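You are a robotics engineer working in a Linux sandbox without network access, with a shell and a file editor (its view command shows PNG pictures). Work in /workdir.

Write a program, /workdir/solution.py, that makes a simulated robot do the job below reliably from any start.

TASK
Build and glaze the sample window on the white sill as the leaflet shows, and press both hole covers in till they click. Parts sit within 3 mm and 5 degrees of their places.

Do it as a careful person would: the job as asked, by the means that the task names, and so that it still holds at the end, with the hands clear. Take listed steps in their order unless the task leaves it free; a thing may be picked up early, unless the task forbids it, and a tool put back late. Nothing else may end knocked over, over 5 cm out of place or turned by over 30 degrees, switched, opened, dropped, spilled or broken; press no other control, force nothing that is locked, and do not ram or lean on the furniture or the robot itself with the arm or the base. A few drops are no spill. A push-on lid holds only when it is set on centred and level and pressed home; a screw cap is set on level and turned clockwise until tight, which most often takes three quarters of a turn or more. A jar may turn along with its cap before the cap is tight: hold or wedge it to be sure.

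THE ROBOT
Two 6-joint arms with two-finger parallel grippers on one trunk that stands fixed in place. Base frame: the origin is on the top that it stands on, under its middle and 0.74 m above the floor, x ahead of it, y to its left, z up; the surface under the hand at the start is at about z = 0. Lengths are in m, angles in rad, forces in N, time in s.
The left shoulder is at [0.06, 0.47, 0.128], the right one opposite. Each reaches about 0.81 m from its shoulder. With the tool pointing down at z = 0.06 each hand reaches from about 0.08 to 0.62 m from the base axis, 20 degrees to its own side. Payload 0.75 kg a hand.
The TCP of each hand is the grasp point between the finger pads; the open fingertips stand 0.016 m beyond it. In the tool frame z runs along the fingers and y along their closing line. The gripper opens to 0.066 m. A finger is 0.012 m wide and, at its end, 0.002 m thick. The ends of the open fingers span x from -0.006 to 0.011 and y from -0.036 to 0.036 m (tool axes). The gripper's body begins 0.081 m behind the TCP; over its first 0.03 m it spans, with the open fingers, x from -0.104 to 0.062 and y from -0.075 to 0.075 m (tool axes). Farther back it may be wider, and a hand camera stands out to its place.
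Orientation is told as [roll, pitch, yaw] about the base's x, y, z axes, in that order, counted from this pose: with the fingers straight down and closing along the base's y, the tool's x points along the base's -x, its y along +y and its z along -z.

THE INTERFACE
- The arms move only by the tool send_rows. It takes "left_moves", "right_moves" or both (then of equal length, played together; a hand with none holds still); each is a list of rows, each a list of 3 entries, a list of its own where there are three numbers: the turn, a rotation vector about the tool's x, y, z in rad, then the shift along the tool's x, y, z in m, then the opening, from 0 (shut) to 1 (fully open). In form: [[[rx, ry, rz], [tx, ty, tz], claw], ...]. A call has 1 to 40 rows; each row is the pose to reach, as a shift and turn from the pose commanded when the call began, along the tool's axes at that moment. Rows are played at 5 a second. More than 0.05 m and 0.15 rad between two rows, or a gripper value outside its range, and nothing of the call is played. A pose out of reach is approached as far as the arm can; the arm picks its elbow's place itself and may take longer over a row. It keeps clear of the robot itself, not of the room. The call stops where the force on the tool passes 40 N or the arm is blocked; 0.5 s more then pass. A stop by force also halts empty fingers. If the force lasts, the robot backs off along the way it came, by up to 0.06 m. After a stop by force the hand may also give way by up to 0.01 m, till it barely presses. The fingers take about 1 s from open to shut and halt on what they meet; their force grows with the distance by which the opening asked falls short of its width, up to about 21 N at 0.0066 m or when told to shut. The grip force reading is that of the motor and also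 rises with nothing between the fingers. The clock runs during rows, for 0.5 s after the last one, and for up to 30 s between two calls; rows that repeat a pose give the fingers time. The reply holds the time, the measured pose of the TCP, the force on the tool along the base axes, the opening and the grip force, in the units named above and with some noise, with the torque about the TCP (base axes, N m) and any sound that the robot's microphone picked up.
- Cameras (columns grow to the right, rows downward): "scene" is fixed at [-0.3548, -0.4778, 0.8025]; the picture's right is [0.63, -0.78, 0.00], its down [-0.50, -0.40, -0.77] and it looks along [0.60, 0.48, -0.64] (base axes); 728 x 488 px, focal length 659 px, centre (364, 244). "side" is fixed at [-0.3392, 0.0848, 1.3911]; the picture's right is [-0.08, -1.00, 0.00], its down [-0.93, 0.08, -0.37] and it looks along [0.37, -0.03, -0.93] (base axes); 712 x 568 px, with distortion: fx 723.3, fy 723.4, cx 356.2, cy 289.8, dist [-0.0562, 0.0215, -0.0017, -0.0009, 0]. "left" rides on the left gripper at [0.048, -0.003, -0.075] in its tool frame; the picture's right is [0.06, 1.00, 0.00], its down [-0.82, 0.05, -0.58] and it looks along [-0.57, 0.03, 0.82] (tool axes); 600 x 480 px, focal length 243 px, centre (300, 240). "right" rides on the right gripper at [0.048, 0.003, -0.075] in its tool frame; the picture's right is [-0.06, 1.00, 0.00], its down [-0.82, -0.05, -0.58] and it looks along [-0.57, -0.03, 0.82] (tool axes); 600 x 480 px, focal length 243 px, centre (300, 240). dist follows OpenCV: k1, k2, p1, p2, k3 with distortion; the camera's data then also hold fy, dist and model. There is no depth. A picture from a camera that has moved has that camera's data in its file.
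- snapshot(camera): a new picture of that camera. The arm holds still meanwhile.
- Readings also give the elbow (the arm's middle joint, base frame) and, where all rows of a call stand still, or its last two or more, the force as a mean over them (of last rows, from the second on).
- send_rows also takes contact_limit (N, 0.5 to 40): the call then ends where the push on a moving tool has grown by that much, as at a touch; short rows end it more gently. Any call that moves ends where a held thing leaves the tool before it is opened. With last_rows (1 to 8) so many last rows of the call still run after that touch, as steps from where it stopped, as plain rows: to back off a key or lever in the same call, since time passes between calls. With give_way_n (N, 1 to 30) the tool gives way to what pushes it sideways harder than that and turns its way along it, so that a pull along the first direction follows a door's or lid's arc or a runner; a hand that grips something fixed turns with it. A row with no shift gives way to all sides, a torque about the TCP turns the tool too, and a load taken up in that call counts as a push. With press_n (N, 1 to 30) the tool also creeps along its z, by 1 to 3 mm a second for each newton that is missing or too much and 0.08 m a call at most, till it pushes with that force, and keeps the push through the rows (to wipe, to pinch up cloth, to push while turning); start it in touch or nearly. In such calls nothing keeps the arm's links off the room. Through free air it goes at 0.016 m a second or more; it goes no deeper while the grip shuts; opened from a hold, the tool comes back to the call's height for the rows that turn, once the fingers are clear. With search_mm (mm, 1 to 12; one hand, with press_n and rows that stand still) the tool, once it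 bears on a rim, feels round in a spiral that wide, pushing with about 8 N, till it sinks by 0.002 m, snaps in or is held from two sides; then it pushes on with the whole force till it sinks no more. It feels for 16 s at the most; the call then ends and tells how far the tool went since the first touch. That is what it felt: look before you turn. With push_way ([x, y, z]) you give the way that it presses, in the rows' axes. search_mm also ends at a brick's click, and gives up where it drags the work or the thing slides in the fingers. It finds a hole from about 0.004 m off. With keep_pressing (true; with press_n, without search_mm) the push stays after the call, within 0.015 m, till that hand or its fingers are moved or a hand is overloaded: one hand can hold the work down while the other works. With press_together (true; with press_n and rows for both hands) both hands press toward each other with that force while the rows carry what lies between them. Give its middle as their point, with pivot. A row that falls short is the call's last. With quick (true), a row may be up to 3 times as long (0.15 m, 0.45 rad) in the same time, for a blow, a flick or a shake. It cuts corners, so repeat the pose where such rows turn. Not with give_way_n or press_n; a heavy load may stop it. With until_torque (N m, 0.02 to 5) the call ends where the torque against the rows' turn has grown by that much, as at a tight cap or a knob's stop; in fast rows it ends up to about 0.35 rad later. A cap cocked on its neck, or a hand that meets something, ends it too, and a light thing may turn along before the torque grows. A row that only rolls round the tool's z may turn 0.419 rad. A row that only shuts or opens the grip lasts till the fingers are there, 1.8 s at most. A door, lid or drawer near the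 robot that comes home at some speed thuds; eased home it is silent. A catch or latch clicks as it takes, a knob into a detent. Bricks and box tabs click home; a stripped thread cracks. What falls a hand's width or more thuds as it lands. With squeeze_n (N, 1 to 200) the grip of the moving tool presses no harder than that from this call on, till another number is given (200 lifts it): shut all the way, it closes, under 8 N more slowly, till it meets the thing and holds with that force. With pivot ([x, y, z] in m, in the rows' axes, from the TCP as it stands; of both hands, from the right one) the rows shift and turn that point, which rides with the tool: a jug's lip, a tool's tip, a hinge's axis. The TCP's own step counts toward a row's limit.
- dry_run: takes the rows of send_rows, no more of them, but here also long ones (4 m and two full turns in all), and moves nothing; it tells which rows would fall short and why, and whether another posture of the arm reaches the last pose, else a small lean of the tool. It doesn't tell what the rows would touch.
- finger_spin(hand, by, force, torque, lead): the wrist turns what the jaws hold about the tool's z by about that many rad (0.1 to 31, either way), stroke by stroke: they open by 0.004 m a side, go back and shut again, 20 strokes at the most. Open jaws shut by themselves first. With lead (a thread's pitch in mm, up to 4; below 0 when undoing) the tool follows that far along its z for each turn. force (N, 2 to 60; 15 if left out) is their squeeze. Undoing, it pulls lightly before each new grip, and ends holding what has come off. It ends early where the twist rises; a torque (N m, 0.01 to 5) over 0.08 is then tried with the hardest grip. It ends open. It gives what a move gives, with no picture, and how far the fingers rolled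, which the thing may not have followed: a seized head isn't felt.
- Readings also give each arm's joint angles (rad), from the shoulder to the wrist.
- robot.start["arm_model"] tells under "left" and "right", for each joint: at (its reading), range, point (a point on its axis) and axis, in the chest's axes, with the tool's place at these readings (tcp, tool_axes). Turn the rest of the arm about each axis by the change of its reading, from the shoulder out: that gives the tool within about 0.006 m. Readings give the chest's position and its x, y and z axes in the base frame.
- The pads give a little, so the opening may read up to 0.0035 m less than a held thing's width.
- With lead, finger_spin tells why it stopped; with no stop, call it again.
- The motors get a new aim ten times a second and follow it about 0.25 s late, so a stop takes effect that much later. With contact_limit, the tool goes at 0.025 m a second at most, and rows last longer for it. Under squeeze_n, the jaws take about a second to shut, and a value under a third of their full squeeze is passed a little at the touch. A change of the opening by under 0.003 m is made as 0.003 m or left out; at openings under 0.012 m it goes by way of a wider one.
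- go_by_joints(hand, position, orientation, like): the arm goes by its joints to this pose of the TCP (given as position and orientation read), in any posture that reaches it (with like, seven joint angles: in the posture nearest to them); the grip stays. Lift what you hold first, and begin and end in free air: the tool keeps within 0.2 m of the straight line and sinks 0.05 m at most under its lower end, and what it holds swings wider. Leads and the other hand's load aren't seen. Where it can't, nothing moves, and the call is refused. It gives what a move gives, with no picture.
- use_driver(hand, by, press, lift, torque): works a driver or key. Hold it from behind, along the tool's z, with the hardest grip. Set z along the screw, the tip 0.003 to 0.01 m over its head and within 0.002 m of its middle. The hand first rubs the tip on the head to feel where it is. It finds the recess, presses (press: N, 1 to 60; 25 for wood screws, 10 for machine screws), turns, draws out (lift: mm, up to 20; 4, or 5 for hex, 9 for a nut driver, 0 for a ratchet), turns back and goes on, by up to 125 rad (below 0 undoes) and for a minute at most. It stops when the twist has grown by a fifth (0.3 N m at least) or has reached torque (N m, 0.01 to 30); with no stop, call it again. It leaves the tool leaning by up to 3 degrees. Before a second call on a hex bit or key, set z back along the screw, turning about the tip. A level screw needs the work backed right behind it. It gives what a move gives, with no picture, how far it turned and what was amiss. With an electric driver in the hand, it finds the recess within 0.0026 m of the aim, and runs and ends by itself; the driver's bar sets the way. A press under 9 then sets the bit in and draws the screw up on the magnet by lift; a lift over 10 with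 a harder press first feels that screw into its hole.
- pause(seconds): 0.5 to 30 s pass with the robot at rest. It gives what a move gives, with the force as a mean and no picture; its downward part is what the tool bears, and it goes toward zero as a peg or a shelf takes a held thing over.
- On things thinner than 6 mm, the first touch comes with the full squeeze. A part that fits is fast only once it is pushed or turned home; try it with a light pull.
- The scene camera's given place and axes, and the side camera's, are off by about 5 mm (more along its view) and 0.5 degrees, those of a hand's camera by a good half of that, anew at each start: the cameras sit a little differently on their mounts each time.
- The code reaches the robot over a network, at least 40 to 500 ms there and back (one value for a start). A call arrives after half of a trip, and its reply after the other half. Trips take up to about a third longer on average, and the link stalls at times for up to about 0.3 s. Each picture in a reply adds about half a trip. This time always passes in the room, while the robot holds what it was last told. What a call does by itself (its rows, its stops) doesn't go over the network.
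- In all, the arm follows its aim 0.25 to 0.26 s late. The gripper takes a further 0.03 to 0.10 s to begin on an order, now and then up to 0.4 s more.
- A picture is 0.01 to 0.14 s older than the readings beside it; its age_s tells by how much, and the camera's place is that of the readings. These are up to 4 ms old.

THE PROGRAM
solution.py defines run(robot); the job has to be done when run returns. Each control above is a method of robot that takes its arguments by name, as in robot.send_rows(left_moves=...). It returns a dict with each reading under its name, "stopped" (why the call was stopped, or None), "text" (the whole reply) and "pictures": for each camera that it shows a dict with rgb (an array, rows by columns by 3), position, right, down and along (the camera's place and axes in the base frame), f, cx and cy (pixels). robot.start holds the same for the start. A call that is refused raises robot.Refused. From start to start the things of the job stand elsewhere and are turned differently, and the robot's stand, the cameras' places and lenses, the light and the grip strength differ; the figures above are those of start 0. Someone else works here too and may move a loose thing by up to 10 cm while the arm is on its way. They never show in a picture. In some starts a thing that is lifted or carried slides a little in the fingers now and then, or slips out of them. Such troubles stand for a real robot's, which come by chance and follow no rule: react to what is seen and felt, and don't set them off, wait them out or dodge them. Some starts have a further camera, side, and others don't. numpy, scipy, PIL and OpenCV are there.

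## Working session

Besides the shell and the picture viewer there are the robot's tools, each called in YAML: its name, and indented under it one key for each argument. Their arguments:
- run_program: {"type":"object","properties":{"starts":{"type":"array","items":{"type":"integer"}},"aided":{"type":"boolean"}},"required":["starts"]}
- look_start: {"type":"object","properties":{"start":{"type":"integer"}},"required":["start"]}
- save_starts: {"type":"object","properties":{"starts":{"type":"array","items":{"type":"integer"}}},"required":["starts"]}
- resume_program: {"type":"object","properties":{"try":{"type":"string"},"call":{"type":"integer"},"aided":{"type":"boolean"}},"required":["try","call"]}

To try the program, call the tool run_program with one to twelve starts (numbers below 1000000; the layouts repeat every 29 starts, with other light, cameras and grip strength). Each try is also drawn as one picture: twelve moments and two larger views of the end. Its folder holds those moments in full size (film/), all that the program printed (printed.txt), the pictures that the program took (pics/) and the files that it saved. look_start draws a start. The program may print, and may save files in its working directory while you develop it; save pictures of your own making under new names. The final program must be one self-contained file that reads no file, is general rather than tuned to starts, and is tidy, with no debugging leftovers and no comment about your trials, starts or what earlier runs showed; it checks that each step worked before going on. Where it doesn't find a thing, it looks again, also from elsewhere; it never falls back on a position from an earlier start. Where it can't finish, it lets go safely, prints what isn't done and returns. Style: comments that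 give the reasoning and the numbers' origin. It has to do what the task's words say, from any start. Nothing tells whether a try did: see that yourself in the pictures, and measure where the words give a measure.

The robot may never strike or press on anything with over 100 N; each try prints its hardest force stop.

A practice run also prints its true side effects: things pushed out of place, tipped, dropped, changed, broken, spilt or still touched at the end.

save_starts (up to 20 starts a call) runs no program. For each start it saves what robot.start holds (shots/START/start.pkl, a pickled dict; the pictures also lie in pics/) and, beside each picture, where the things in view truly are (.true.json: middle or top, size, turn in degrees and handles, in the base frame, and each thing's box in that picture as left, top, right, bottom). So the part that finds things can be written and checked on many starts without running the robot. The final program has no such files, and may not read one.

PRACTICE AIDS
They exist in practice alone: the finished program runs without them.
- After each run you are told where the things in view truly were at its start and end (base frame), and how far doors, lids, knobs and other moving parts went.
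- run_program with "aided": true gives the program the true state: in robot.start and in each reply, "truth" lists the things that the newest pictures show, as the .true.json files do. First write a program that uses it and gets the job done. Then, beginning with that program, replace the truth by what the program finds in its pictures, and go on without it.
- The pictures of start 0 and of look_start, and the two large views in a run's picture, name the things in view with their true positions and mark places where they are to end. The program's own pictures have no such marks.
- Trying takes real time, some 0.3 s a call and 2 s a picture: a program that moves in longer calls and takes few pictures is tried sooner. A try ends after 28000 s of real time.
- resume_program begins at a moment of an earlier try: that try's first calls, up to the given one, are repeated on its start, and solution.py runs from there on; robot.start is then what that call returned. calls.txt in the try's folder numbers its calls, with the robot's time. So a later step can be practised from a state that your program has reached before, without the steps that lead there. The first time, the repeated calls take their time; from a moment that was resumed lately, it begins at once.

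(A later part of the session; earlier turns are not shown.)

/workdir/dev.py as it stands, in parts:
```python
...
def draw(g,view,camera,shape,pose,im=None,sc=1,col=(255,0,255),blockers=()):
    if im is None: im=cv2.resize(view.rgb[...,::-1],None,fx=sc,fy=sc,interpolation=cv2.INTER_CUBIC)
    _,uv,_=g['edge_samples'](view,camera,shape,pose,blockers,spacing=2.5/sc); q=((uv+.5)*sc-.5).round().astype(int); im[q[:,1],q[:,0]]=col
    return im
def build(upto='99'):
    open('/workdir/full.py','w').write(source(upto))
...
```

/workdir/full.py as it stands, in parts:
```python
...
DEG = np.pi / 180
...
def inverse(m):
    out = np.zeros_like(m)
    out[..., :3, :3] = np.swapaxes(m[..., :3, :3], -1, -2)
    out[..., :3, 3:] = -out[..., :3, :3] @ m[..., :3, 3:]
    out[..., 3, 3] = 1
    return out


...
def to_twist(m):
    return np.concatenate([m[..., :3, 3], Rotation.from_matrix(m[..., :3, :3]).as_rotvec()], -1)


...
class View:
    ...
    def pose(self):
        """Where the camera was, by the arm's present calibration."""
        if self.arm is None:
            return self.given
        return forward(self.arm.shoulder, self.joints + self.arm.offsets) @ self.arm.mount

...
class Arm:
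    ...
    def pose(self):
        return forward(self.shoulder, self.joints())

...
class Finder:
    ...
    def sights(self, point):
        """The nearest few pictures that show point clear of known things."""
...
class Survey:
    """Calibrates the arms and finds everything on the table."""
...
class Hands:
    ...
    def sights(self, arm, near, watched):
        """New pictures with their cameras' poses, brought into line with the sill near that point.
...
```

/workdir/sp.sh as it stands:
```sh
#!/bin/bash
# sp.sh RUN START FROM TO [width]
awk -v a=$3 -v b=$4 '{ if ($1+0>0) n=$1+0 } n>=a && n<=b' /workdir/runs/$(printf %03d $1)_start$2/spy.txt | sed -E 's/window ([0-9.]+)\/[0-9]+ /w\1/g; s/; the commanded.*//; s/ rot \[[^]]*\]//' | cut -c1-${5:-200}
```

```bash
cd /workdir && ./sp.sh 53 2087 55 112 190 | grep -vE " dz | to \["; python - <<'E'
import cv2,numpy as np
d='runs/053_start2087/'
ims=[]
for n in (608,613,615,68):
    im=cv2.imread(d+'o%03d.jpg'%n)
    if im is None: print('no',n); continue
    ims.append(cv2.resize(im[240:560,440:760],None,fx=2,fy=2,interpolation=cv2.INTER_CUBIC))
while len(ims)<4: ims.append(ims[0]*0)
cv2.imwrite('v/a.png',np.vstack([np.hstack(ims[:2]),np.hstack(ims[2:])]))
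E
sed -n '/^def make_cover/,/^def /p' src/20_shapes.py
```

```text
56 search 26 views 15s: rack [358 412  17] up1.0; tray [ 172 -257    8] up1.0; spigot [ 261 -182   24] up1.0; spigot [ 79 123  23] up1.0; spigot [ 230 -101   24] up1.0; setting [443 272  11]
56 PLAN left spigot left from [ 79. 123.  23.] tilt 0/0 w 28 pad [0.0 0.0 30.0] cost 0.3 direct (1s, t=94)
  59 _loose spigot 0.78/84 [1.6 1.9 0.5 0.0 0.0 -7.2] 
  63 _loose spigot 0.84/114 [0.4 0.1 0.4 0.1 0.1 -0.2] 
  65 grip 0.0 -> 27.0 moved [0.5 -0.1 -0.5] 
  68 held w0.85[-0.5 1.3 0.4] spigot 0.67/57 [-0.8 -0.3 -2.9 0.0 -0.9 -0.1] slid [-0.8 -2.9 5.1] AT [0.4 -4.2 60.6 4.3 -0.4 -0.2] TRUE [-3 -6 57] t1
68 INTRUSION 0.5
  70 held w0.81[-0.7 1.3 0.4] spigot 0.59/50 [0.1 0.4 -0.1 0.1 -0.1 -0.1] slid [0.1 -0.1 -0.1] AT [0.5 0.3 33.5 -0.4 -0.3 0.1] TRUE [-4 -1 30] t5
  72 l stir miss [0.8 -3.4 11.2] Fz 21  
  73 held w0.80[-0.9 1.4 0.3] spigot 0.57/49 [-0.8 -0.2 -0.1 0.0 1.0 -0.2] slid [-0.8 0.0 1.0] AT [0.4 -3.9 22.8 -0.1 -0.9 0.3] TRUE [-4 -3 20] t3
73 RETRY left spigot [0.4 -3.8 22.8 -0.1 -0.9 0.3]
  75 held w0.82[-0.6 1.3 0.3] spigot 0.61/51 [-0.5 0.1 0.7 0.1 0.3 -0.2] slid [-0.4 0.7 0.3] AT [-0.1 -3.7 38.9 0.2 -0.8 0.0] TRUE [-4 -2 37] t3
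75 INTRUSION 0.1
  77 held w0.81[-0.9 1.3 0.5] spigot 0.61/52 [-0.5 0.2 0.4 0.1 -0.4 -0.2] slid [-0.4 0.4 -0.4] AT [0.3 -0.2 33.2 -0.6 -0.1 -0.0] TRUE [-4  2 31] t3
  79 l stir miss [-0.6 -0.6 7.6] Fz 18  
  80 held w0.80[-0.9 1.4 0.6] spigot 0.79/69 [-0.5 0.1 0.1 0.2 1.1 -0.4] slid [-0.5 0.2 1.1] AT [-0.7 -0.7 18.9 0.7 -0.5 -0.0] TRUE [-5  1 18] t0
80 RETRY left spigot [-0.7 -0.7 18.9 0.7 -0.5 -0.0]
  82 held w0.81[-0.7 1.4 -0.0] spigot 0.79/70 [-0.9 0.0 0.8 0.3 -0.9 -0.3] slid [-0.8 0.9 -0.9] AT [-0.6 -2.7 39.6 -0.1 -0.4 -0.3] TRUE [-5  1 39] t0
  84 held w0.82[-0.9 1.3 0.4] spigot 0.78/69 [-0.1 0.1 0.0 0.3 0.0 -0.3] slid [-0.0 0.1 0.0] AT [-1.1 -0.9 32.6 -0.1 0.1 0.1] TRUE [-5  3 32] t1
  86 l stir miss [5.1 -3.5 9.1] Fz 14  
  87 held w0.80[-0.8 1.7 0.6] spigot 0.83/74 [-0.0 -0.0 0.0 0.4 0.1 -0.3] slid [-0.0 0.0 0.1] AT [4.9 -5.4 20.3 -1.1 -1.1 0.1] TRUE [ 1 -1 20] t2
87 RETRY left spigot [4.9 -5.3 20.4 -1.1 -1.1 0.1]
  89 held w0.83[-0.7 1.3 -0.0] spigot 0.82/73 [-0.2 -0.0 0.2 0.4 -0.1 -0.3] slid [-0.1 0.2 -0.1] AT [6.6 -5.1 40.2 -1.2 -1.4 0.2] TRUE [ 2 -1 40] t2
  91 held w0.81[-0.7 1.5 0.7] spigot 0.85/75 [0.1 0.1 -0.1 0.2 0.1 -0.3] slid [0.1 -0.1 0.1] AT [-0.6 2.1 31.2 0.2 -0.2 -0.0] TRUE [-5  6 30] t1
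  93 l stir miss [4.2 -4.1 8.4] Fz 11  
  94 held w0.80[-0.8 1.4 0.7] spigot 0.83/75 [0.1 -0.0 -0.1 0.4 0.4 -0.3] slid [0.1 -0.1 0.4] AT [4.1 -2.2 20.0 -0.3 -0.8 0.1] TRUE [ 0  1 20] t1
94 RETRY left spigot [4.1 -2.1 20.0 -0.3 -0.8 0.1]
  96 held w0.82[-0.7 1.4 0.2] spigot 0.81/72 [-0.2 0.1 0.2 0.3 -0.1 -0.3] slid [-0.1 0.2 -0.1] AT [4.2 -3.4 40.6 -0.3 -0.7 -0.1] TRUE [ 0  1 41] t1
  98 held w0.81[-0.9 1.4 0.4] spigot 0.82/74 [0.0 0.0 -0.0 0.3 0.0 -0.3] slid [0.0 -0.0 0.0] AT [0.5 -0.3 33.1 -0.1 0.2 0.3] TRUE [-4  3 33] t1
  100 l stir miss [5.0 -4.1 8.7] Fz 11  
  101 held w0.80[-0.9 1.7 0.4] spigot 0.84/75 [0.1 -0.0 -0.1 0.4 0.1 -0.3] slid [0.1 -0.1 0.1] AT [6.4 -4.4 20.2 -1.2 -1.3 0.4] TRUE [ 2  0 20] t2
101 RETRY left spigot [6.3 -4.3 20.3 -1.2 -1.3 0.4]
  103 held w0.81[-0.7 1.2 0.2] spigot 0.81/73 [-0.1 0.0 0.1 0.3 -0.1 -0.3] slid [-0.1 0.2 -0.1] AT [5.7 -4.5 40.5 -1.5 -1.5 0.3] TRUE [ 1  0 40] t2
  105 held w0.81[-0.6 1.4 0.5] spigot 0.81/72 [0.1 0.1 -0.1 0.3 0.0 -0.3] slid [0.1 -0.2 0.0] AT [-1.5 -0.1 32.5 0.3 -0.2 0.2] TRUE [-6  4 32] t0
  107 l stir miss [-0.4 -1.3 0.0] Fz -2  
  108 held w0.81[-0.9 1.5 0.9] spigot 0.82/58 [-0.1 0.0 0.1 0.3 -0.1 -0.3] slid [-0.1 0.1 -0.1] AT [-1.5 -1.5 11.1 -0.2 0.1 -0.1] TRUE [-5  2 11] t1
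  110 held w0.81[-0.9 1.5 0.6] spigot 0.83/54 [0.0 0.1 -0.1 0.1 -0.1 -0.2] slid [0.0 -0.1 -0.1] AT [-1.1 -1.4 0.3 -0.3 -0.0 -0.2] TRUE [0 0 0] t1
  112 grip 40.0 -> 40.0 moved [0.0 -0.5 0.1] 
def make_cover():
    head = circle(0, 0, COVER_TOP, 9.6) + circle(0, 0, 15, 10.5) + circle(0, 0, COVER_STEM, 10.5)
    stem = circle(0, 0, COVER_STEM, 6.1) + circle(0, 0, 3, 6.1) + circle(0, 0, 0, 5.3)
    return Shape('hole cover', [], [box(-7, 7, -7, 7, 9, 15)], patch(BLACK, (-6, 0, 6), (-6, 0, 6), (9, 15)),
                 [box(-10.5, 10.5, -10.5, 10.5, 0, COVER_TOP)], [head, stem])


RACK_SLOT_X, RACK_FLOOR = 30.0, 6.0


def make_rack():
```

View /workdir/v/a.png

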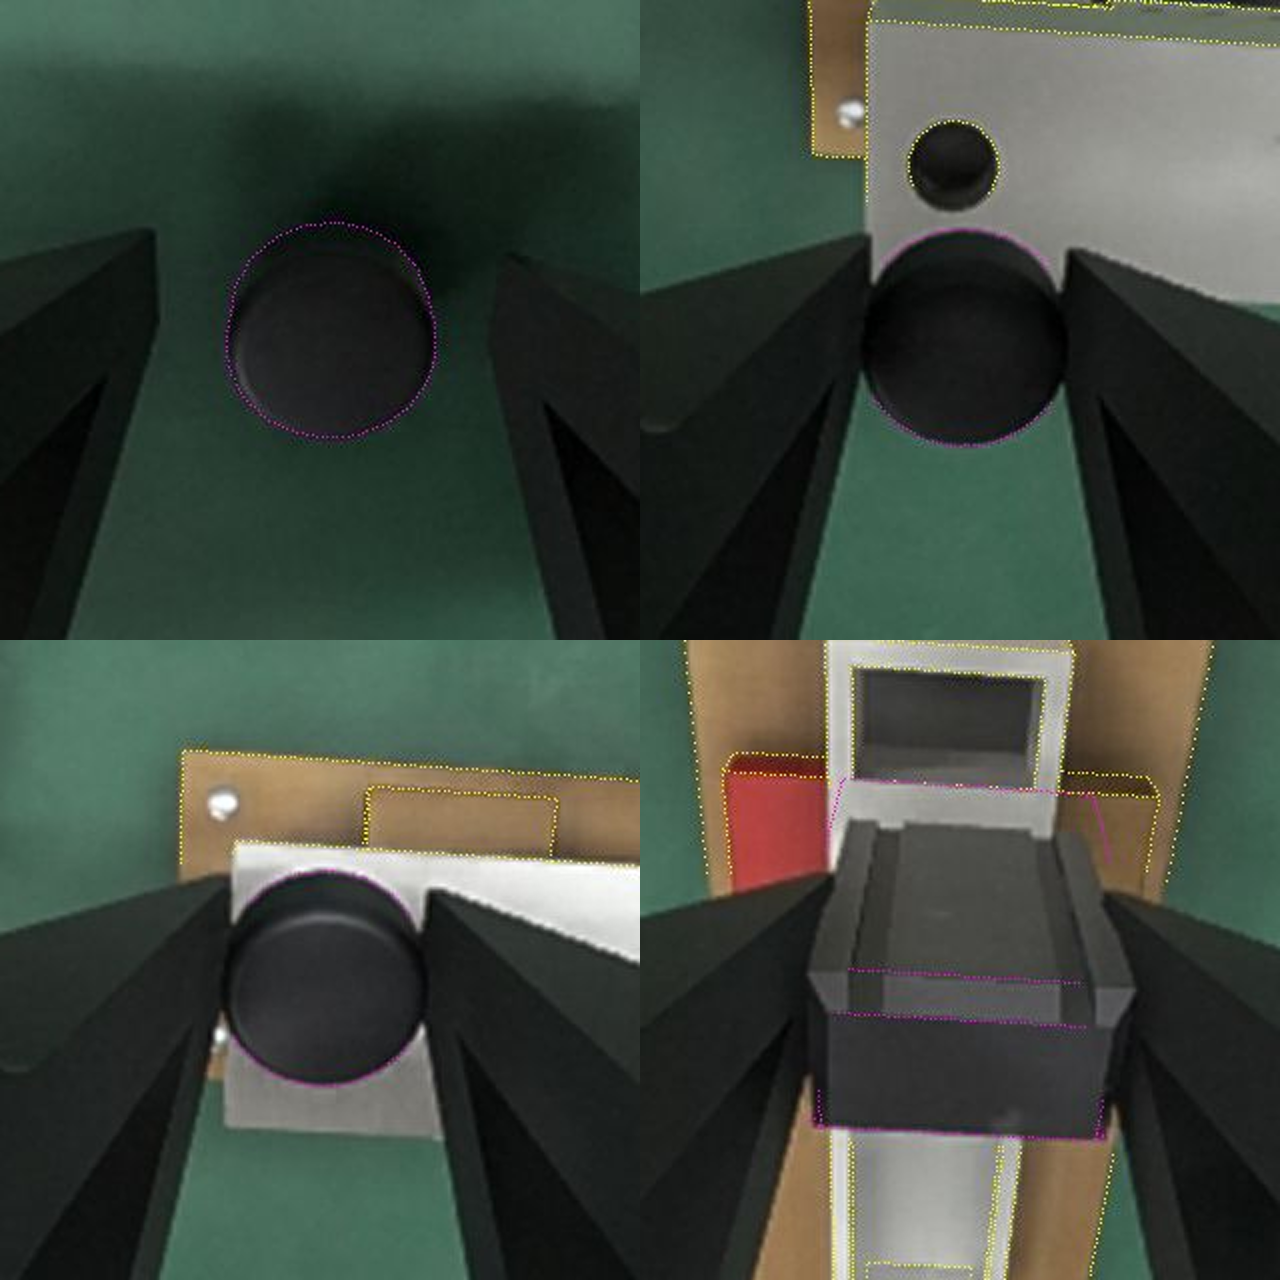

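```bash
cd /workdir && cat src/60_calib.py; sed -n 1,58p src/40_arm.py; sed -n 1,140p src/30_vision.py
```

```text
# ---------------------------------------------------------------------------
# Calibration: the clamped sill is the gauge for both arms
# ---------------------------------------------------------------------------

# How far the true joints may be off the read ones (rad): 2 to 6 degrees at the tool in all.
OFFSET_SIGMA = np.array([0.015, 0.012, 0.015, 0.035, 0.035, 0.05])
# What no calibration explains: the play of the joints, seen 0.12 m before the camera.
PLAY_SIGMA = np.array([0.3 * MM] * 3 + [0.002] * 3)


def flat_search(views, shape, xs, ys, yaws, spread):
    """The pose on the table that fits the colours best, and its mean score."""
    backs = [inverse(view.pose) for view in views]

    def score(tries):
        poses = flat_pose(*tries.T)
        return sum(colour_score(view, shape, back @ poses) for view, back in zip(views, backs)) / len(views)

    tries = np.stack(grid(xs, ys, yaws), 1)
    scores = np.concatenate([score(part) for part in np.array_split(tries, len(tries) // 2000 + 1)])
    best, merit = climb(score, tries[scores.argmax()], spread, rounds=5, count=150)
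    return flat_pose(*best), merit


def twist_carrier(pose):
    """Takes a twist about pose into the frame in which pose is given."""
    out = np.zeros((6, 6))
    out[:3, :3] = out[3:, 3:] = pose[:3, :3]
    out[:3, 3:] = np.cross(pose[:3, 3], pose[:3, :3].T).T
    return out


class Calibration:
    """Finds the sill's pose, each arm's joint offsets and each camera's mount together."""

    def __init__(self, arms, jig):
        self.arms, self.jig = arms, jig
        self.first_guess = jig.pose
        self.fingers = {}           # side: the mount as the fingers show it
        self.sightings = []         # arm, read joints, the sill's pose in the camera, weights

    def see_fingers(self, view):
        fit, side = fit_mount(view, MOUNTS[view.arm.side]), view.arm.side
        if side not in self.fingers or fit.support > self.fingers[side].support + 0.02:
            self.fingers[side] = fit
            view.arm.mount = fit.pose
            view.mask_fingers()

    def count(self, arm):
        return sum(sighting[0] is arm for sighting in self.sightings)

    def see_sill(self, view):
        """Add a picture of the sill; tells whether it could be used."""
        arm, jig, camera = view.arm, self.jig.pose, view.pose
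        if self.count(arm) < 3:
            # The arm may still be degrees off: bring the colours to fit first.
            keep = ~hidden(JIG.marks, apply(inverse(jig), camera[:3, 3]), JIG.solids)

            def cameras(tries):
                return (shift(*tries[:, 6:].T) @ forward(arm.shoulder, view.joints + arm.offsets + tries[:, :6])
                        @ arm.mount)

            best, _ = climb(lambda tries: colour_score(view, JIG, inverse(cameras(tries)) @ jig, keep),
                            np.zeros(9), np.r_[OFFSET_SIGMA, 0.01, 0.01, 0.002], rounds=12, count=400)
            camera = cameras(best[None])[0]
        fits = [fit_edges(JIG, jig, [(view, camera)], jig, [0.01] * 3 + [0.05] * 3, reaches)
                for reaches in ((12, 9, 7, 5, 3, 2, 2), (6, 5, 4, 3, 2, 2))]
        fit = max(fits, key=lambda f: f.found)
        if fit.support < 0.45 or fit.found < 100:
            return False
        carrier = twist_carrier(inverse(jig) @ camera @ shift(z=0.12))
        spread = 4 * np.linalg.inv(fit.information + np.eye(6)) + carrier @ np.diag(PLAY_SIGMA ** 2) @ carrier.T
        self.sightings.append((arm, view.joints, inverse(camera) @ fit.pose,
                               np.linalg.inv(np.linalg.cholesky(spread))))
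        self.solve()
        return True

    def misses(self, x):
        """The weighted misses of all sightings (a row each) and of what was known before."""
        jig = self.first_guess @ shift(*x[:3]) @ turn(2, x[3])
        before = [x[:4] / [0.02, 0.02, 0.0005, 0.05]]
        rows = []
        for arm, (offsets, twist) in zip(self.arms, x[4:].reshape(2, 2, 6)):
            fingers = self.fingers[arm.side]
            before += [offsets / OFFSET_SIGMA, twist @ np.linalg.cholesky(fingers.information)]
            own = [sighting[1:] for sighting in self.sightings if sighting[0] is arm]
            if own:
                joints, seen, weights = map(np.array, zip(*own))
                cameras = forward(arm.shoulder, joints + offsets) @ fingers.pose @ from_twist(twist)
                rows.append(np.einsum('nij,nj->ni', weights, to_twist(inverse(jig) @ cameras @ seen)))
        return np.vstack(rows), np.concatenate(before)

    def solve(self):
        x, trust = np.zeros(28), 1.0
        for step in range(6):
            def flat(at):
                rows, before = self.misses(at)
                return np.r_[(rows * trust).ravel(), before]

            here = flat(x)
            jacobian = np.array([(flat(x + 1e-6 * e) - here) / 1e-6 for e in np.eye(len(x))]).T
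            x = x - np.linalg.lstsq(jacobian, here, rcond=None)[0]
            if step:    # a sighting that is far off the rest was a false fit
                trust = 1 / np.sqrt(1 + (norm(self.misses(x)[0])[:, None] / 5) ** 4)
        self.jig.pose = self.first_guess @ shift(*x[:3]) @ turn(2, x[3])
        for arm, (offsets, twist) in zip(self.arms, x[4:].reshape(2, 2, 6)):
            arm.offsets, arm.mount = offsets, self.fingers[arm.side].pose @ from_twist(twist)


# ---------------------------------------------------------------------------
# The arms
# ---------------------------------------------------------------------------

FULL_GAP = 0.066
PAD = np.array([3.5, 0, 10]) * MM       # the middle of the pads' contact, in the tool frame
TIPS = np.array([3.5, 0, 16.3]) * MM    # and of the shut fingertips
# The hand cameras' nominal places in the tool frame, as the start pictures give them.
MOUNTS = {'left': from_twist([0.0476, -0.0028, -0.0755, -0.4901, -0.4616, 1.4592]),
          'right': from_twist([0.0476, 0.0028, -0.0755, -0.4691, -0.4981, 1.5740])}


class Link:
    """The robot, with its newest readings."""

    def __init__(self, robot):
        self.robot, self.readings = robot, robot.start
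        self.clicks = 0     # how many have been heard so far

    def call(self, name, **arguments):
        try:
            reply = getattr(self.robot, name)(**arguments)
        except self.robot.Refused as refusal:
            raise Trouble(f'{name} was refused: {refusal}') from refusal
        if 'left_position' in reply:
            self.readings = reply
        self.clicks += bool(re.search('snap|click', str(reply.get('heard'))))
        return reply


class Arm:
    """One arm. Poses and joints are true ones unless they are called read or aim: the true
    joints are the read ones plus offsets, which calibration finds."""

    def __init__(self, link, side):
        self.link, self.side = link, side
        start = link.robot.start
        self.shoulder = np.add(start['chest position'], start['arm_model'][side]['point'][1]).round(3)
        self.offsets = np.zeros(6)
        self.mount = MOUNTS[side]
        # A picture's camera place differs from the tool's reading by a fixed shift.
        seen = given_pose(start['pictures'][side]) @ inverse(MOUNTS[side])
        self.camera_bias = shift(*(self.read_pose() - seen)[:3, 3])
        self.start_afresh()
        self.opening = FULL_GAP
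        self.holding = None

    def start_afresh(self):
        """At the start and after a stop, the robot aims at where the hand is read."""
        self.aim = self.read_joints()
        self.lag = np.zeros(6)      # by how much the joints would rest behind the aim without friction
        self.doubt = 10.0           # the variance of lag, in units of one move's scatter

    def reading(self, name):
        return self.link.readings[f'{self.side}_{name}']



# ---------------------------------------------------------------------------
# Pictures
# ---------------------------------------------------------------------------

# Corners of a finger's outline in the tool frame, y counted outward from the pad: the tip's
# near and far corner, a point up the inner edge and one up the outer edge.
FINGER_CORNERS = np.array([[8.21, 0.65, 16.62], [-1.17, -0.07, 14.73],
                           [-24.62, 6.47, -50.0], [16.47, 19.38, -25.0]]) * MM
TABLE_POINTS = np.stack(grid(np.arange(-0.05, 0.6, 0.015), np.arange(-0.5, 0.55, 0.015), [0]), 1)
TABLE_COLOUR = np.array([0.42, 0.17, 4.7])      # its log ratios and brightness without a cast


def finger_corners(gap, side):
    return (FINGER_CORNERS + [0, gap / 2, 0]) * [1, side, 1]


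def ramp(value, zero, one):
    return np.clip((value - zero) / (one - zero), 0, 1)


def given_pose(picture):
    axes = np.array([picture['right'], picture['down'], picture['along']], float).T
    pose = shift(*picture['position'])
    pose[:3, :3] = Rotation.from_matrix(axes).as_matrix()
    return pose


class View:
    """One picture, as a pinhole camera would have taken it."""

    def __init__(self, picture, arm=None):
        self.rgb = np.ascontiguousarray(picture['rgb'], np.uint8)
        self.focal = picture['f']
        self.centre = np.array([picture['cx'], picture['cy']]) - 0.5    # pixel i spans i .. i + 1
        if picture.get('dist') is not None:
            lens = np.array([[self.focal, 0, self.centre[0]], [0, self.focal, self.centre[1]], [0, 0, 1]])
            self.rgb = cv2.undistort(self.rgb, lens, np.asarray(picture['dist'], float))
        self.size = np.array(self.rgb.shape[1::-1])
        self.given = given_pose(picture)
        self.arm = arm
        self.blockers = []      # what blocks this picture alone, as (shape, pose)
        self.free = np.pad(np.ones(self.size[::-1] - 8, bool), 4)       # pixels that show the room
        if arm is not None:
            self.joints, self.gap = arm.joints_for_camera(self.given), arm.gap
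            self.mask_fingers()

    @property
    def pose(self):
        """Where the camera was, by the arm's present calibration."""
        if self.arm is None:
            return self.given
        return forward(self.arm.shoulder, self.joints + self.arm.offsets) @ self.arm.mount

    def project(self, points):
        """Pixels for points in the camera's frame."""
        return points[..., :2] / np.maximum(points[..., 2:], 1e-3) * self.focal + self.centre

    def pixels(self, points):
        """Rows, columns and whether the picture shows the room there."""
        uv = np.clip(self.project(points), 0, self.size - 1).round().astype(int)
        rows, columns = uv[..., 1], uv[..., 0]
        return rows, columns, self.free[rows, columns] & (points[..., 2] > 0.02)

    def mask_fingers(self):
        mask = np.pad(np.zeros(self.size[::-1] - 2, np.uint8), 1, constant_values=1)
        for side in (-1, 1):
            near, far, inner, outer = finger_corners(self.gap, side)
            outline = [outer + [0, side * 0.15, 0], outer, near, far, inner]
            uv = self.project(apply(inverse(self.arm.mount), outline))
            uv[-1] = uv[-2] + (uv[-1] - uv[-2]) * 2     # the inner edge runs on out of the picture
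            cv2.fillPoly(mask, [np.vstack([uv, [uv[0, 0], uv[-1, 1]]]).round().astype(np.int32)], 1)
        mask[-25:] = 1      # the gripper's body may show along the lower border
        self.free = cv2.dilate(mask, np.ones((7, 7), np.uint8)) == 0

    def tone(self):
        """Near-logarithmic brightness, so that edges count alike in light and shade."""
        return np.log(self.rgb.astype(np.float32) + 25) * 100

    def classes(self):
        """How well each pixel fits each colour class, 0 to 255.

        Colours are log ratios to the green table, which takes out the camera's cast: neutral
        grey then reads -0.40 (green over red) and -0.21 (green over blue), and the table
        scatters by a fifth of that."""
        light = np.log(cv2.GaussianBlur(self.rgb.astype(np.float32), (0, 0), 0.7) + 4)
        colour = np.stack([light[..., 1] - light[..., 0], light[..., 1] - light[..., 2], light[..., 1]], -1)
        rows, columns, seen = self.pixels(apply(inverse(self.pose), TABLE_POINTS))
        samples = colour[rows[seen], columns[seen]]
        samples = samples[(np.abs(samples - TABLE_COLOUR) < [0.22, 0.2, 1.0]).all(1)]
        table = np.median(samples, 0) if len(samples) > 25 else TABLE_COLOUR
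        green, yellow, bright = np.moveaxis(colour - table.astype(np.float32), -1, 0)
        greyness = -(0.40 * green + 0.21 * yellow) / 0.204
        tint = 0.886 * yellow - 0.465 * green       # across that line: toward red, or below 0 toward blue
        plain = ramp(greyness, 0.25, 0.45) * ramp(greyness, 1.6, 1.3) * ramp(np.abs(tint - 0.03), 0.2, 0.13)
        maps = [None] * 9
        maps[TABLE] = ramp(greyness, 0.4, 0.22) * ramp(np.abs(tint), 0.16, 0.1)
        maps[RED] = ramp(green, -0.9, -1.1)
        maps[WOOD] = ramp(green, -0.42, -0.52) * ramp(green, -1.1, -0.9) * ramp(yellow, -0.02, 0.08)
        maps[BLUE] = ramp(yellow, -0.3, -0.44) * ramp(green, -0.32, -0.17)
        maps[WHITE] = plain * ramp(bright, -0.3, 0.1)
        maps[GREY] = plain * ramp(bright, -1.3, -1.0)
        maps[BLACK] = plain * ramp(bright, 0.0, -0.3)
        maps[PLAIN], maps[NOT_TABLE] = plain, 1 - maps[TABLE]
        return (np.array(maps) * 255).astype(np.uint8)


def hidden(points, eye, boxes, shrink=0.15 * MM):
    """Whether the line from each point to the eye passes through one of the boxes."""
    way = eye - points
    way = np.where(np.abs(way) < 1e-9, 1e-9, way)[:, None]
    a = (boxes[None, :, :, 0] + shrink - points[:, None]) / way
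    b = (boxes[None, :, :, 1] - shrink - points[:, None]) / way
    enter, leave = np.minimum(a, b).max(2), np.maximum(a, b).min(2)
    return ((leave > enter) & (leave > 0) & (enter < 1)).any(1)


def blocked(points, eye, blockers):
    """Whether other things, given as (shape, pose), stand between the points and the eye."""
    out = np.zeros(len(points), bool)
    for shape, pose in blockers:
        back = inverse(pose)
        out |= hidden(apply(back, points), apply(back, eye), shape.bulk, -0.5 * MM)
    return out


def colour_score(view, shape, poses, keep=slice(None)):
    """For poses in the camera's frame: the share of marks in the right colour less the share
    in a wrong one. Marks that can't be seen count for nothing."""
    rows, columns, seen = view.pixels(apply(poses, shape.marks[keep]))
    return (seen * (view.classes[shape.colours[keep], rows, columns] / 127.5 - 1)).mean(-1)


def climb(score, start, spread, rounds=7, count=250):
    """Maximise a rough score by sampling ever closer round the best tenth of the samples."""
    random = np.random.default_rng(0)
    middle, spread = np.array(start, float), np.array(spread, float)
```

```bash
cd /workdir && sed -n '/^def edge_samples/,$p' src/30_vision.py; cat > cs.py <<'E'
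import sys,dev,numpy as np,cv2
dev.build()
import full,rp
from full import *
run,n0,stop=sys.argv[1],int(sys.argv[2]),int(sys.argv[3])
robot,job=rp.go(run,n0,stop); Survey.run=lambda s:None
old=full.fit_edges; S=np.array([1e3]*3+[1/DEG]*3); first={}
def fe(shape,pose,sights,frame,sigma,*a,**k):
    r=old(shape,pose,sights,frame,sigma,*a,**k)
    if shape.name!='window' and robot.n==stop-1:
        p0=first.setdefault('p',pose)
        print(robot.n,shape.name,'start',(to_twist(inverse(frame)@pose@inverse(p0)@frame)*S)[[0,2,4]].round(1),'end',(to_twist(inverse(frame)@r.pose@inverse(p0)@frame)*S).round(1),'sup %.2f found %.0f merit %.2f'%(r.support,r.found,r.merit))
        if 'im' not in first:
            v,c=sights[0]; im=dev.draw(vars(full),v,c,shape,pose,None,sc=6,col=(0,255,255)); im=dev.draw(vars(full),v,c,shape,r.pose,im,sc=6); first['im']=cv2.imwrite('v/a.png',im[760:1560,1400:2200])
    return r
full.fit_edges=fe
try: job.run()
except dev.End as e: print(e)
print('clearness',job.latest.clearness)
E
python cs.py 053_start2087 601 614
```

```text
def edge_samples(view, camera, shape, pose, blockers=(), spacing=4.0):
    """Visible points on the shape's edges, with their pixels and the edges' normals there."""
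    seen_as = inverse(camera) @ pose
    edges = outline_edges(view, shape, seen_as)
    way = edges[:, 1] - edges[:, 0]
    ends = [np.clip(view.project(apply(seen_as, edges[:, i])), -300, 900) for i in (0, 1)]
    counts = np.maximum((norm(ends[1] - ends[0]) / spacing).round().astype(int), 1)
    edge = np.repeat(np.arange(len(edges)), counts)
    along = (np.arange(len(edge)) - np.repeat(np.cumsum(counts) - counts, counts) + 0.5) / counts[edge]
    points, way = edges[edge, 0] + along[:, None] * way[edge], way[edge]
    keep = view.pixels(apply(seen_as, points))[2]
    points, way = points[keep], way[keep]
    keep = ~hidden(points, inverse(seen_as)[:3, 3], shape.solids)
    points, way = points[keep], way[keep]
    keep = ~blocked(apply(pose, points), camera[:3, 3], [*blockers, *view.blockers])
    points, way = points[keep], way[keep]
    uv = view.project(apply(seen_as, points))
    step = view.project(apply(seen_as, points + 1e-3 * way)) - uv
    return points, uv, np.stack([-step[:, 1], step[:, 0]], 1) / (norm(step)[:, None] + 1e-12)


def cross_sections(tone, uv, normals, reach):
    """The picture's slope across each edge, in half pixels from -reach to reach."""
    steps = np.arange(-reach - 1, reach + 1.01, 0.5)
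    tangents = normals[:, ::-1] * [1, -1]
    section = 0
    for aside in (-1.5, -0.5, 0.5, 1.5):
        at = (uv[:, None] + steps[:, None] * normals[:, None] + aside * tangents[:, None]).astype(np.float32)
        section = section + cv2.remap(tone, at[..., 0], at[..., 1], cv2.INTER_CUBIC,
                                      borderMode=cv2.BORDER_REPLICATE) / 4
    return steps[1:-1], section[:, 2:] - section[:, :-2]


def best_peak(steps, slope, reach):
    """Offset and strength of the strongest slope, with nearer ones preferred."""
    inner = slope[:, 1:-1]
    peak = (inner >= slope[:, :-2]) & (inner > slope[:, 2:]) & (inner > 3)      # 3: above the grain
    merit = np.where(peak, np.sqrt(np.abs(inner)) * np.exp(-0.5 * (steps[1:-1] / (0.7 * reach)) ** 2), 0)
    i, j = np.arange(len(slope)), merit.argmax(1) + 1
    a, b, c = slope[i, j - 1], slope[i, j], slope[i, j + 1]
    offset = steps[j] + np.clip(0.25 * (a - c) / np.minimum(a - 2 * b + c, -1e-6), -0.5, 0.5)
    return offset, np.where(merit.max(1) > 0, b, 0)


def twist_jacobian(view, frame, points, normals):
    """Pixels along the normals for a twist about frame (its pose in the camera's frame)."""
    depth = points[:, 2:]
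    pull = np.hstack([normals / depth, -(normals * points[:, :2]).sum(1)[:, None] / depth ** 2]) * view.focal
    return np.hstack([pull @ frame[:3, :3], np.cross(points - frame[:3, 3], pull) @ frame[:3, :3]])


class Fit:
    """pose; information about a twist in the fit's frame; hits: for each picture, how well each
    of the edges' samples was found there (0 to 1)."""

    def __init__(self, pose, information, hits):
        self.pose, self.information = pose, information
        counts, found = np.array([[len(some), some.sum()] for some in hits]).reshape(-1, 2).T
        # A near picture that shows a part end on must not outvote one that shows it from the side.
        votes = np.minimum(counts, 60)
        self.support = (votes * found / counts).sum() / max(votes.sum(), 1)
        self.found = found.sum()
        self.merit = self.support * min(self.found / 14, 1)     # a few samples prove nothing
        self.gain = self.found - 0.35 * counts.sum()            # beyond what chance would find
        self.worth = self.gain * self.merit                     # for poses that show unlike outlines


def fit_edges(shape, pose, sights, frame, sigma, reaches=(6, 4, 3, 2), blockers=()):
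    """Move the pose till the shape's edges lie on the pictures' edges.

    sights are (view, camera pose). The pose is expected to be right to sigma, as a twist about
    frame. Each round searches reach pixels to both sides of every edge."""
    prior = np.diag(1 / np.asarray(sigma, float) ** 2)
    held, twist = inverse(frame) @ pose, np.zeros(6)
    for reach in reaches:
        matches = []
        for view, camera in sights:
            points, uv, normals = edge_samples(view, camera, shape, pose, blockers)
            if len(points):
                steps, slope = cross_sections(view.tone, uv, normals, reach)
                offset, strength = best_peak(steps, np.sqrt((slope ** 2).mean(2)), reach)
                matches.append((view, inverse(camera), points, uv + offset[:, None] * normals, normals, strength))
        if not matches:
            return Fit(pose, np.zeros((6, 6)), [])
        strength = np.concatenate([m[5] for m in matches])
        for _ in range(4):
            moved = frame @ shift(*twist[:3])
            jacobian, misses = [], []
            for view, back, points, goal, normals, _ in matches:
                seen = apply(back @ pose, points)
                jacobian.append(twist_jacobian(view, back @ moved, seen, normals))
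                misses.append(((view.project(seen) - goal) * normals).sum(1))
            jacobian, misses = np.vstack(jacobian), np.concatenate(misses)
            # Neighbouring samples err alike, so each counts as if it were good to reach / 2 pixels.
            weight = np.minimum(strength / 12, 1) / (1 + (4 * misses / reach) ** 2) * (2 / reach) ** 2
            information = jacobian.T @ (jacobian * weight[:, None])
            twist = twist - np.linalg.solve(information + prior, jacobian.T @ (weight * misses) + prior @ twist)
            pose = frame @ from_twist(twist) @ held
    hits = np.minimum(strength / 8, 1) * np.exp(-0.5 * (misses / 0.7) ** 2)
    return Fit(pose, information, np.split(hits, np.cumsum([len(m[2]) for m in matches[:-1]], dtype=int)))


def best_fit(fits, enough=1.0):
    return best_of(fits, lambda fit: fit.merit, enough)[0]


def fit_mount(view, mount):
    """The camera's true place on the hand, from where the dark, open fingers show."""
    edges = []
    for side in (-1, 1):
        near, far, inner, outer = finger_corners(view.gap, side)
        # Each edge runs so that its normal points away from the finger.
        edges += [pair[::side] for pair in ((near, far), (far, inner), (outer, near))]
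    points = np.vstack([np.linspace(a, b, int(norm(b - a) / MM) + 2)[1:-1] for a, b in edges])
    ways = np.vstack([np.tile(b - a, (int(norm(b - a) / MM), 1)) for a, b in edges])
    tone = view.tone.mean(2)
    # For the wide search the brightness is capped, which leaves the fingers' outline as the
    # only strong edge.
    capped = np.minimum(tone, np.median(tone[~view.free]) + 55)
    prior = np.diag(1 / np.array([2.5 * MM] * 3 + [0.004] * 3) ** 2)    # the stated mounting errors
    twist = np.zeros(6)
    for reach in (20, 14, 10, 6, 4, 3, 2, 2):
        back = from_twist(twist) @ inverse(mount)
        uv = view.project(apply(back, points))
        step = view.project(apply(back, points + 1e-3 * ways)) - uv
        normals = np.stack([-step[:, 1], step[:, 0]], 1) / norm(step)[:, None]
        sections = cross_sections(capped if reach > 3 else tone, uv, normals, reach)
        offset, strength = best_peak(*sections, 10 * reach)
        strength = strength * ((uv > 3) & (uv < view.size - 4)).all(1)
        goal = uv + offset[:, None] * normals
        for _ in range(3):
            seen = apply(from_twist(twist) @ inverse(mount), points)
            misses = ((view.project(seen) - goal) * normals).sum(1)
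            jacobian = twist_jacobian(view, np.eye(4), seen, normals)
            weight = np.minimum(strength / 12, 1) / (1 + (4 * misses / reach) ** 2) * (2 / reach) ** 2
            information = jacobian.T @ (jacobian * weight[:, None])
            twist = twist - np.linalg.solve(information + prior, jacobian.T @ (weight * misses) + prior @ twist)
    hits = (strength > 6) & (np.abs(misses) < 0.7)
    return Fit(mount @ inverse(from_twist(twist)), information / 10 + prior, [hits])
613 hole cover start [0. 0. 0.] end [ 0.   0.1  0.  -0.  -0.  -0. ] sup 0.17 found 4 merit 0.05
613 hole cover start [0. 0. 0.] end [-1.1 -0.2 -4.7  0.  -1.3  0. ] sup 0.49 found 12 merit 0.41
613 hole cover start [0. 5. 0.] end [-0.6  0.   3.5 -0.  -0.8  0. ] sup 0.22 found 6 merit 0.09
613 hole cover start [ 0. 10.  0.] end [ 0.1 -0.1 10.3  0.   0.2  0. ] sup 0.17 found 5 merit 0.06
613 hole cover start [ 0. 15.  0.] end [ 0.5 -0.1 15.5  0.   0.9  0. ] sup 0.14 found 5 merit 0.05
613 hole cover start [ 0. 20.  0.] end [ 0.2 -0.1 20.2  0.   0.4  0. ] sup 0.21 found 8 merit 0.11
613 hole cover start [ 0. 25.  0.] end [-0.2 -0.1 24.2  0.  -0.3  0. ] sup 0.26 found 10 merit 0.19
613 hole cover start [ 0. 30.  0.] end [-1.1  0.2 29.9 -0.  -1.7 -0. ] sup 0.23 found 10 merit 0.17
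613 hole cover start [ 0. 35.  0.] end [-2.1  0.2 34.  -0.1 -2.8 -0. ] sup 0.23 found 10 merit 0.16
613 hole cover start [ 0. 40.  0.] end [-1.1  0.2 39.7 -0.1 -1.3 -0. ] sup 0.09 found 3 merit 0.02
613 hole cover start [ 0. -5.  0.] end [-0.1 -0.2 -6.3 -0.  -0.6  0. ] sup 0.49 found 12 merit 0.43
613 hole cover start [  0. -10.   0.] end [ -0.4  -0.1 -10.8  -0.    0.3  -0. ] sup 0.34 found 8 merit 0.20
613 hole cover start [ 0. -0. -6.] end [-1.  -0.2 -4.1  0.  -7.   0. ] sup 0.55 found 13 merit 0.52
613 hole cover start [ 0. -0.  6.] end [-0.7  0.2 -4.5 -0.   5.  -0. ] sup 0.30 found 7 merit 0.15
613 hole cover start [  0.   0. -13.] end [ -1.1  -0.3  -3.2   0.  -14.1   0. ] sup 0.65 found 16 merit 0.65
613 hole cover start [ 0.  0. 13.] end [-0.7  0.1 -2.7 -0.  12.6  0. ] sup 0.17 found 4 merit 0.05
613 hole cover start [  0.   0. -22.] end [ -1.6  -0.2  -2.    0.  -21.3   0. ] sup 0.79 found 18 merit 0.79
613 hole cover start [ 0.  0. 22.] end [-0.  -0.  -0.9  0.  21.6 -0. ] sup 0.25 found 8 merit 0.14
613 hole cover start [ 0.  7. -6.] end [-0.6  0.   5.1 -0.  -7.1  0. ] sup 0.16 found 4 merit 0.05
613 hole cover start [0. 7. 6.] end [-0.   0.   7.2 -0.   6.  -0. ] sup 0.22 found 6 merit 0.09
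613 hole cover start [  0.   7. -13.] end [ -0.6   0.1   5.3  -0.  -14.   -0. ] sup 0.25 found 6 merit 0.11
613 hole cover start [ 0.  7. 13.] end [-0.1 -0.   6.8  0.  12.9 -0. ] sup 0.20 found 6 merit 0.08
613 hole cover start [  0.   7. -22.] end [ -0.3   0.1   5.7  -0.  -22.3  -0. ] sup 0.20 found 5 merit 0.07
613 hole cover start [ 0.  7. 22.] end [ 0.3  0.2  7.8 -0.  22.8  0. ] sup 0.20 found 7 merit 0.10
613 hole cover start [ 0. 14. -6.] end [ 0.6 -0.1 14.8  0.  -4.9 -0. ] sup 0.11 found 3 merit 0.03
613 hole cover start [ 0. 14.  6.] end [ 0.4 -0.1 14.6  0.   6.7  0. ] sup 0.15 found 5 merit 0.06
613 hole cover start [  0.  14. -13.] end [  0.1  -0.   14.1   0.  -12.8  -0. ] sup 0.19 found 6 merit 0.08
613 hole cover start [ 0. 14. 13.] end [ 0.5  0.  14.5 -0.  13.9  0. ] sup 0.12 found 4 merit 0.03
613 hole cover start [  0.  14. -22.] end [ -0.2   0.1  13.8  -0.  -22.3  -0. ] sup 0.19 found 6 merit 0.08
613 hole cover start [ 0. 14. 22.] end [ 0.7 -0.2 14.6  0.1 23.1  0. ] sup 0.22 found 9 merit 0.14
613 hole cover start [ 0. 22. -6.] end [ 0.1 -0.1 21.8  0.  -5.8  0. ] sup 0.20 found 8 merit 0.11
613 hole cover start [ 0. 22.  6.] end [ 0.  -0.3 21.9  0.1  6.   0. ] sup 0.23 found 9 merit 0.15
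613 hole cover start [  0.  22. -13.] end [  0.4  -0.1  21.7   0.  -12.3   0. ] sup 0.23 found 9 merit 0.14
613 hole cover start [ 0. 22. 13.] end [-0.2 -0.3 21.5  0.1 12.6  0. ] sup 0.24 found 10 merit 0.17
613 hole cover start [  0.  22. -22.] end [  0.3  -0.3  22.1   0.1 -21.5  -0. ] sup 0.23 found 8 merit 0.14
613 hole cover start [ 0. 22. 22.] end [-0.3 -0.2 21.8  0.1 21.5  0. ] sup 0.22 found 8 merit 0.13
613 hole cover start [ 0. 30. -6.] end [-0.8  0.1 29.9 -0.  -7.2 -0. ] sup 0.24 found 10 merit 0.18
613 hole cover start [ 0. 30.  6.] end [-1.4  0.1 29.6 -0.   4.  -0. ] sup 0.23 found 10 merit 0.17
613 hole cover start [  0.  30. -13.] end [ -0.3   0.1  29.6  -0.  -13.4  -0. ] sup 0.25 found 10 merit 0.18
613 hole cover start [ 0. 30. 13.] end [-1.6  0.1 29.4 -0.  10.7 -0. ] sup 0.25 found 9 merit 0.17
613 hole cover start [  0.  30. -22.] end [ -0.2   0.   29.9  -0.  -22.3   0. ] sup 0.25 found 10 merit 0.17
613 hole cover start [ 0. 30. 22.] end [-1.8  0.2 29.2 -0.1 19.4 -0. ] sup 0.25 found 8 merit 0.15
613 hole cover start [ 0. -7. -6.] end [ 0.3 -0.2 -6.2 -0.  -6.3  0. ] sup 0.54 found 13 merit 0.49
613 hole cover start [ 0. -7.  6.] end [ 0.2 -0.2 -7.7 -0.   5.1  0. ] sup 0.44 found 11 merit 0.34
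613 hole cover start [  0.  -7. -13.] end [  0.3  -0.3  -5.4  -0.  -13.2   0. ] sup 0.54 found 13 merit 0.50
613 hole cover start [ 0. -7. 13.] end [-1.  -0.1 -7.9  0.  14.3 -0. ] sup 0.49 found 14 merit 0.48
613 hole cover start [  0.  -7. -22.] end [ -0.7   0.2  -4.5   0.  -21.7  -0. ] sup 0.45 found 11 merit 0.36
613 hole cover start [ 0. -7. 22.] end [-1.  -0.1 -9.4  0.  22.9 -0. ] sup 0.43 found 14 merit 0.43
613 hole cover start [  0. -15.  -6.] end [  0.8  -0.2 -13.2  -0.   -7.1   0. ] sup 0.36 found 8 merit 0.21
613 hole cover start [  0. -15.   6.] end [  0.5  -0.1 -14.   -0.    5.2   0. ] sup 0.32 found 7 merit 0.15
613 hole cover start [  0. -15. -13.] end [  1.1  -0.2 -12.5  -0.  -14.4   0. ] sup 0.39 found 9 merit 0.24
613 hole cover start [  0. -15.  13.] end [  0.5  -0.  -14.1  -0.   12.2   0. ] sup 0.27 found 7 merit 0.13
613 hole cover start [  0. -15. -22.] end [  1.6  -0.2 -12.1  -0.  -24.6   0. ] sup 0.31 found 7 merit 0.15
613 hole cover start [  0. -15.  22.] end [ -0.1   0.1 -11.6   0.   23.5   0. ] sup 0.47 found 15 merit 0.47
end of log at 614
clearness 0.8242581662527682
```

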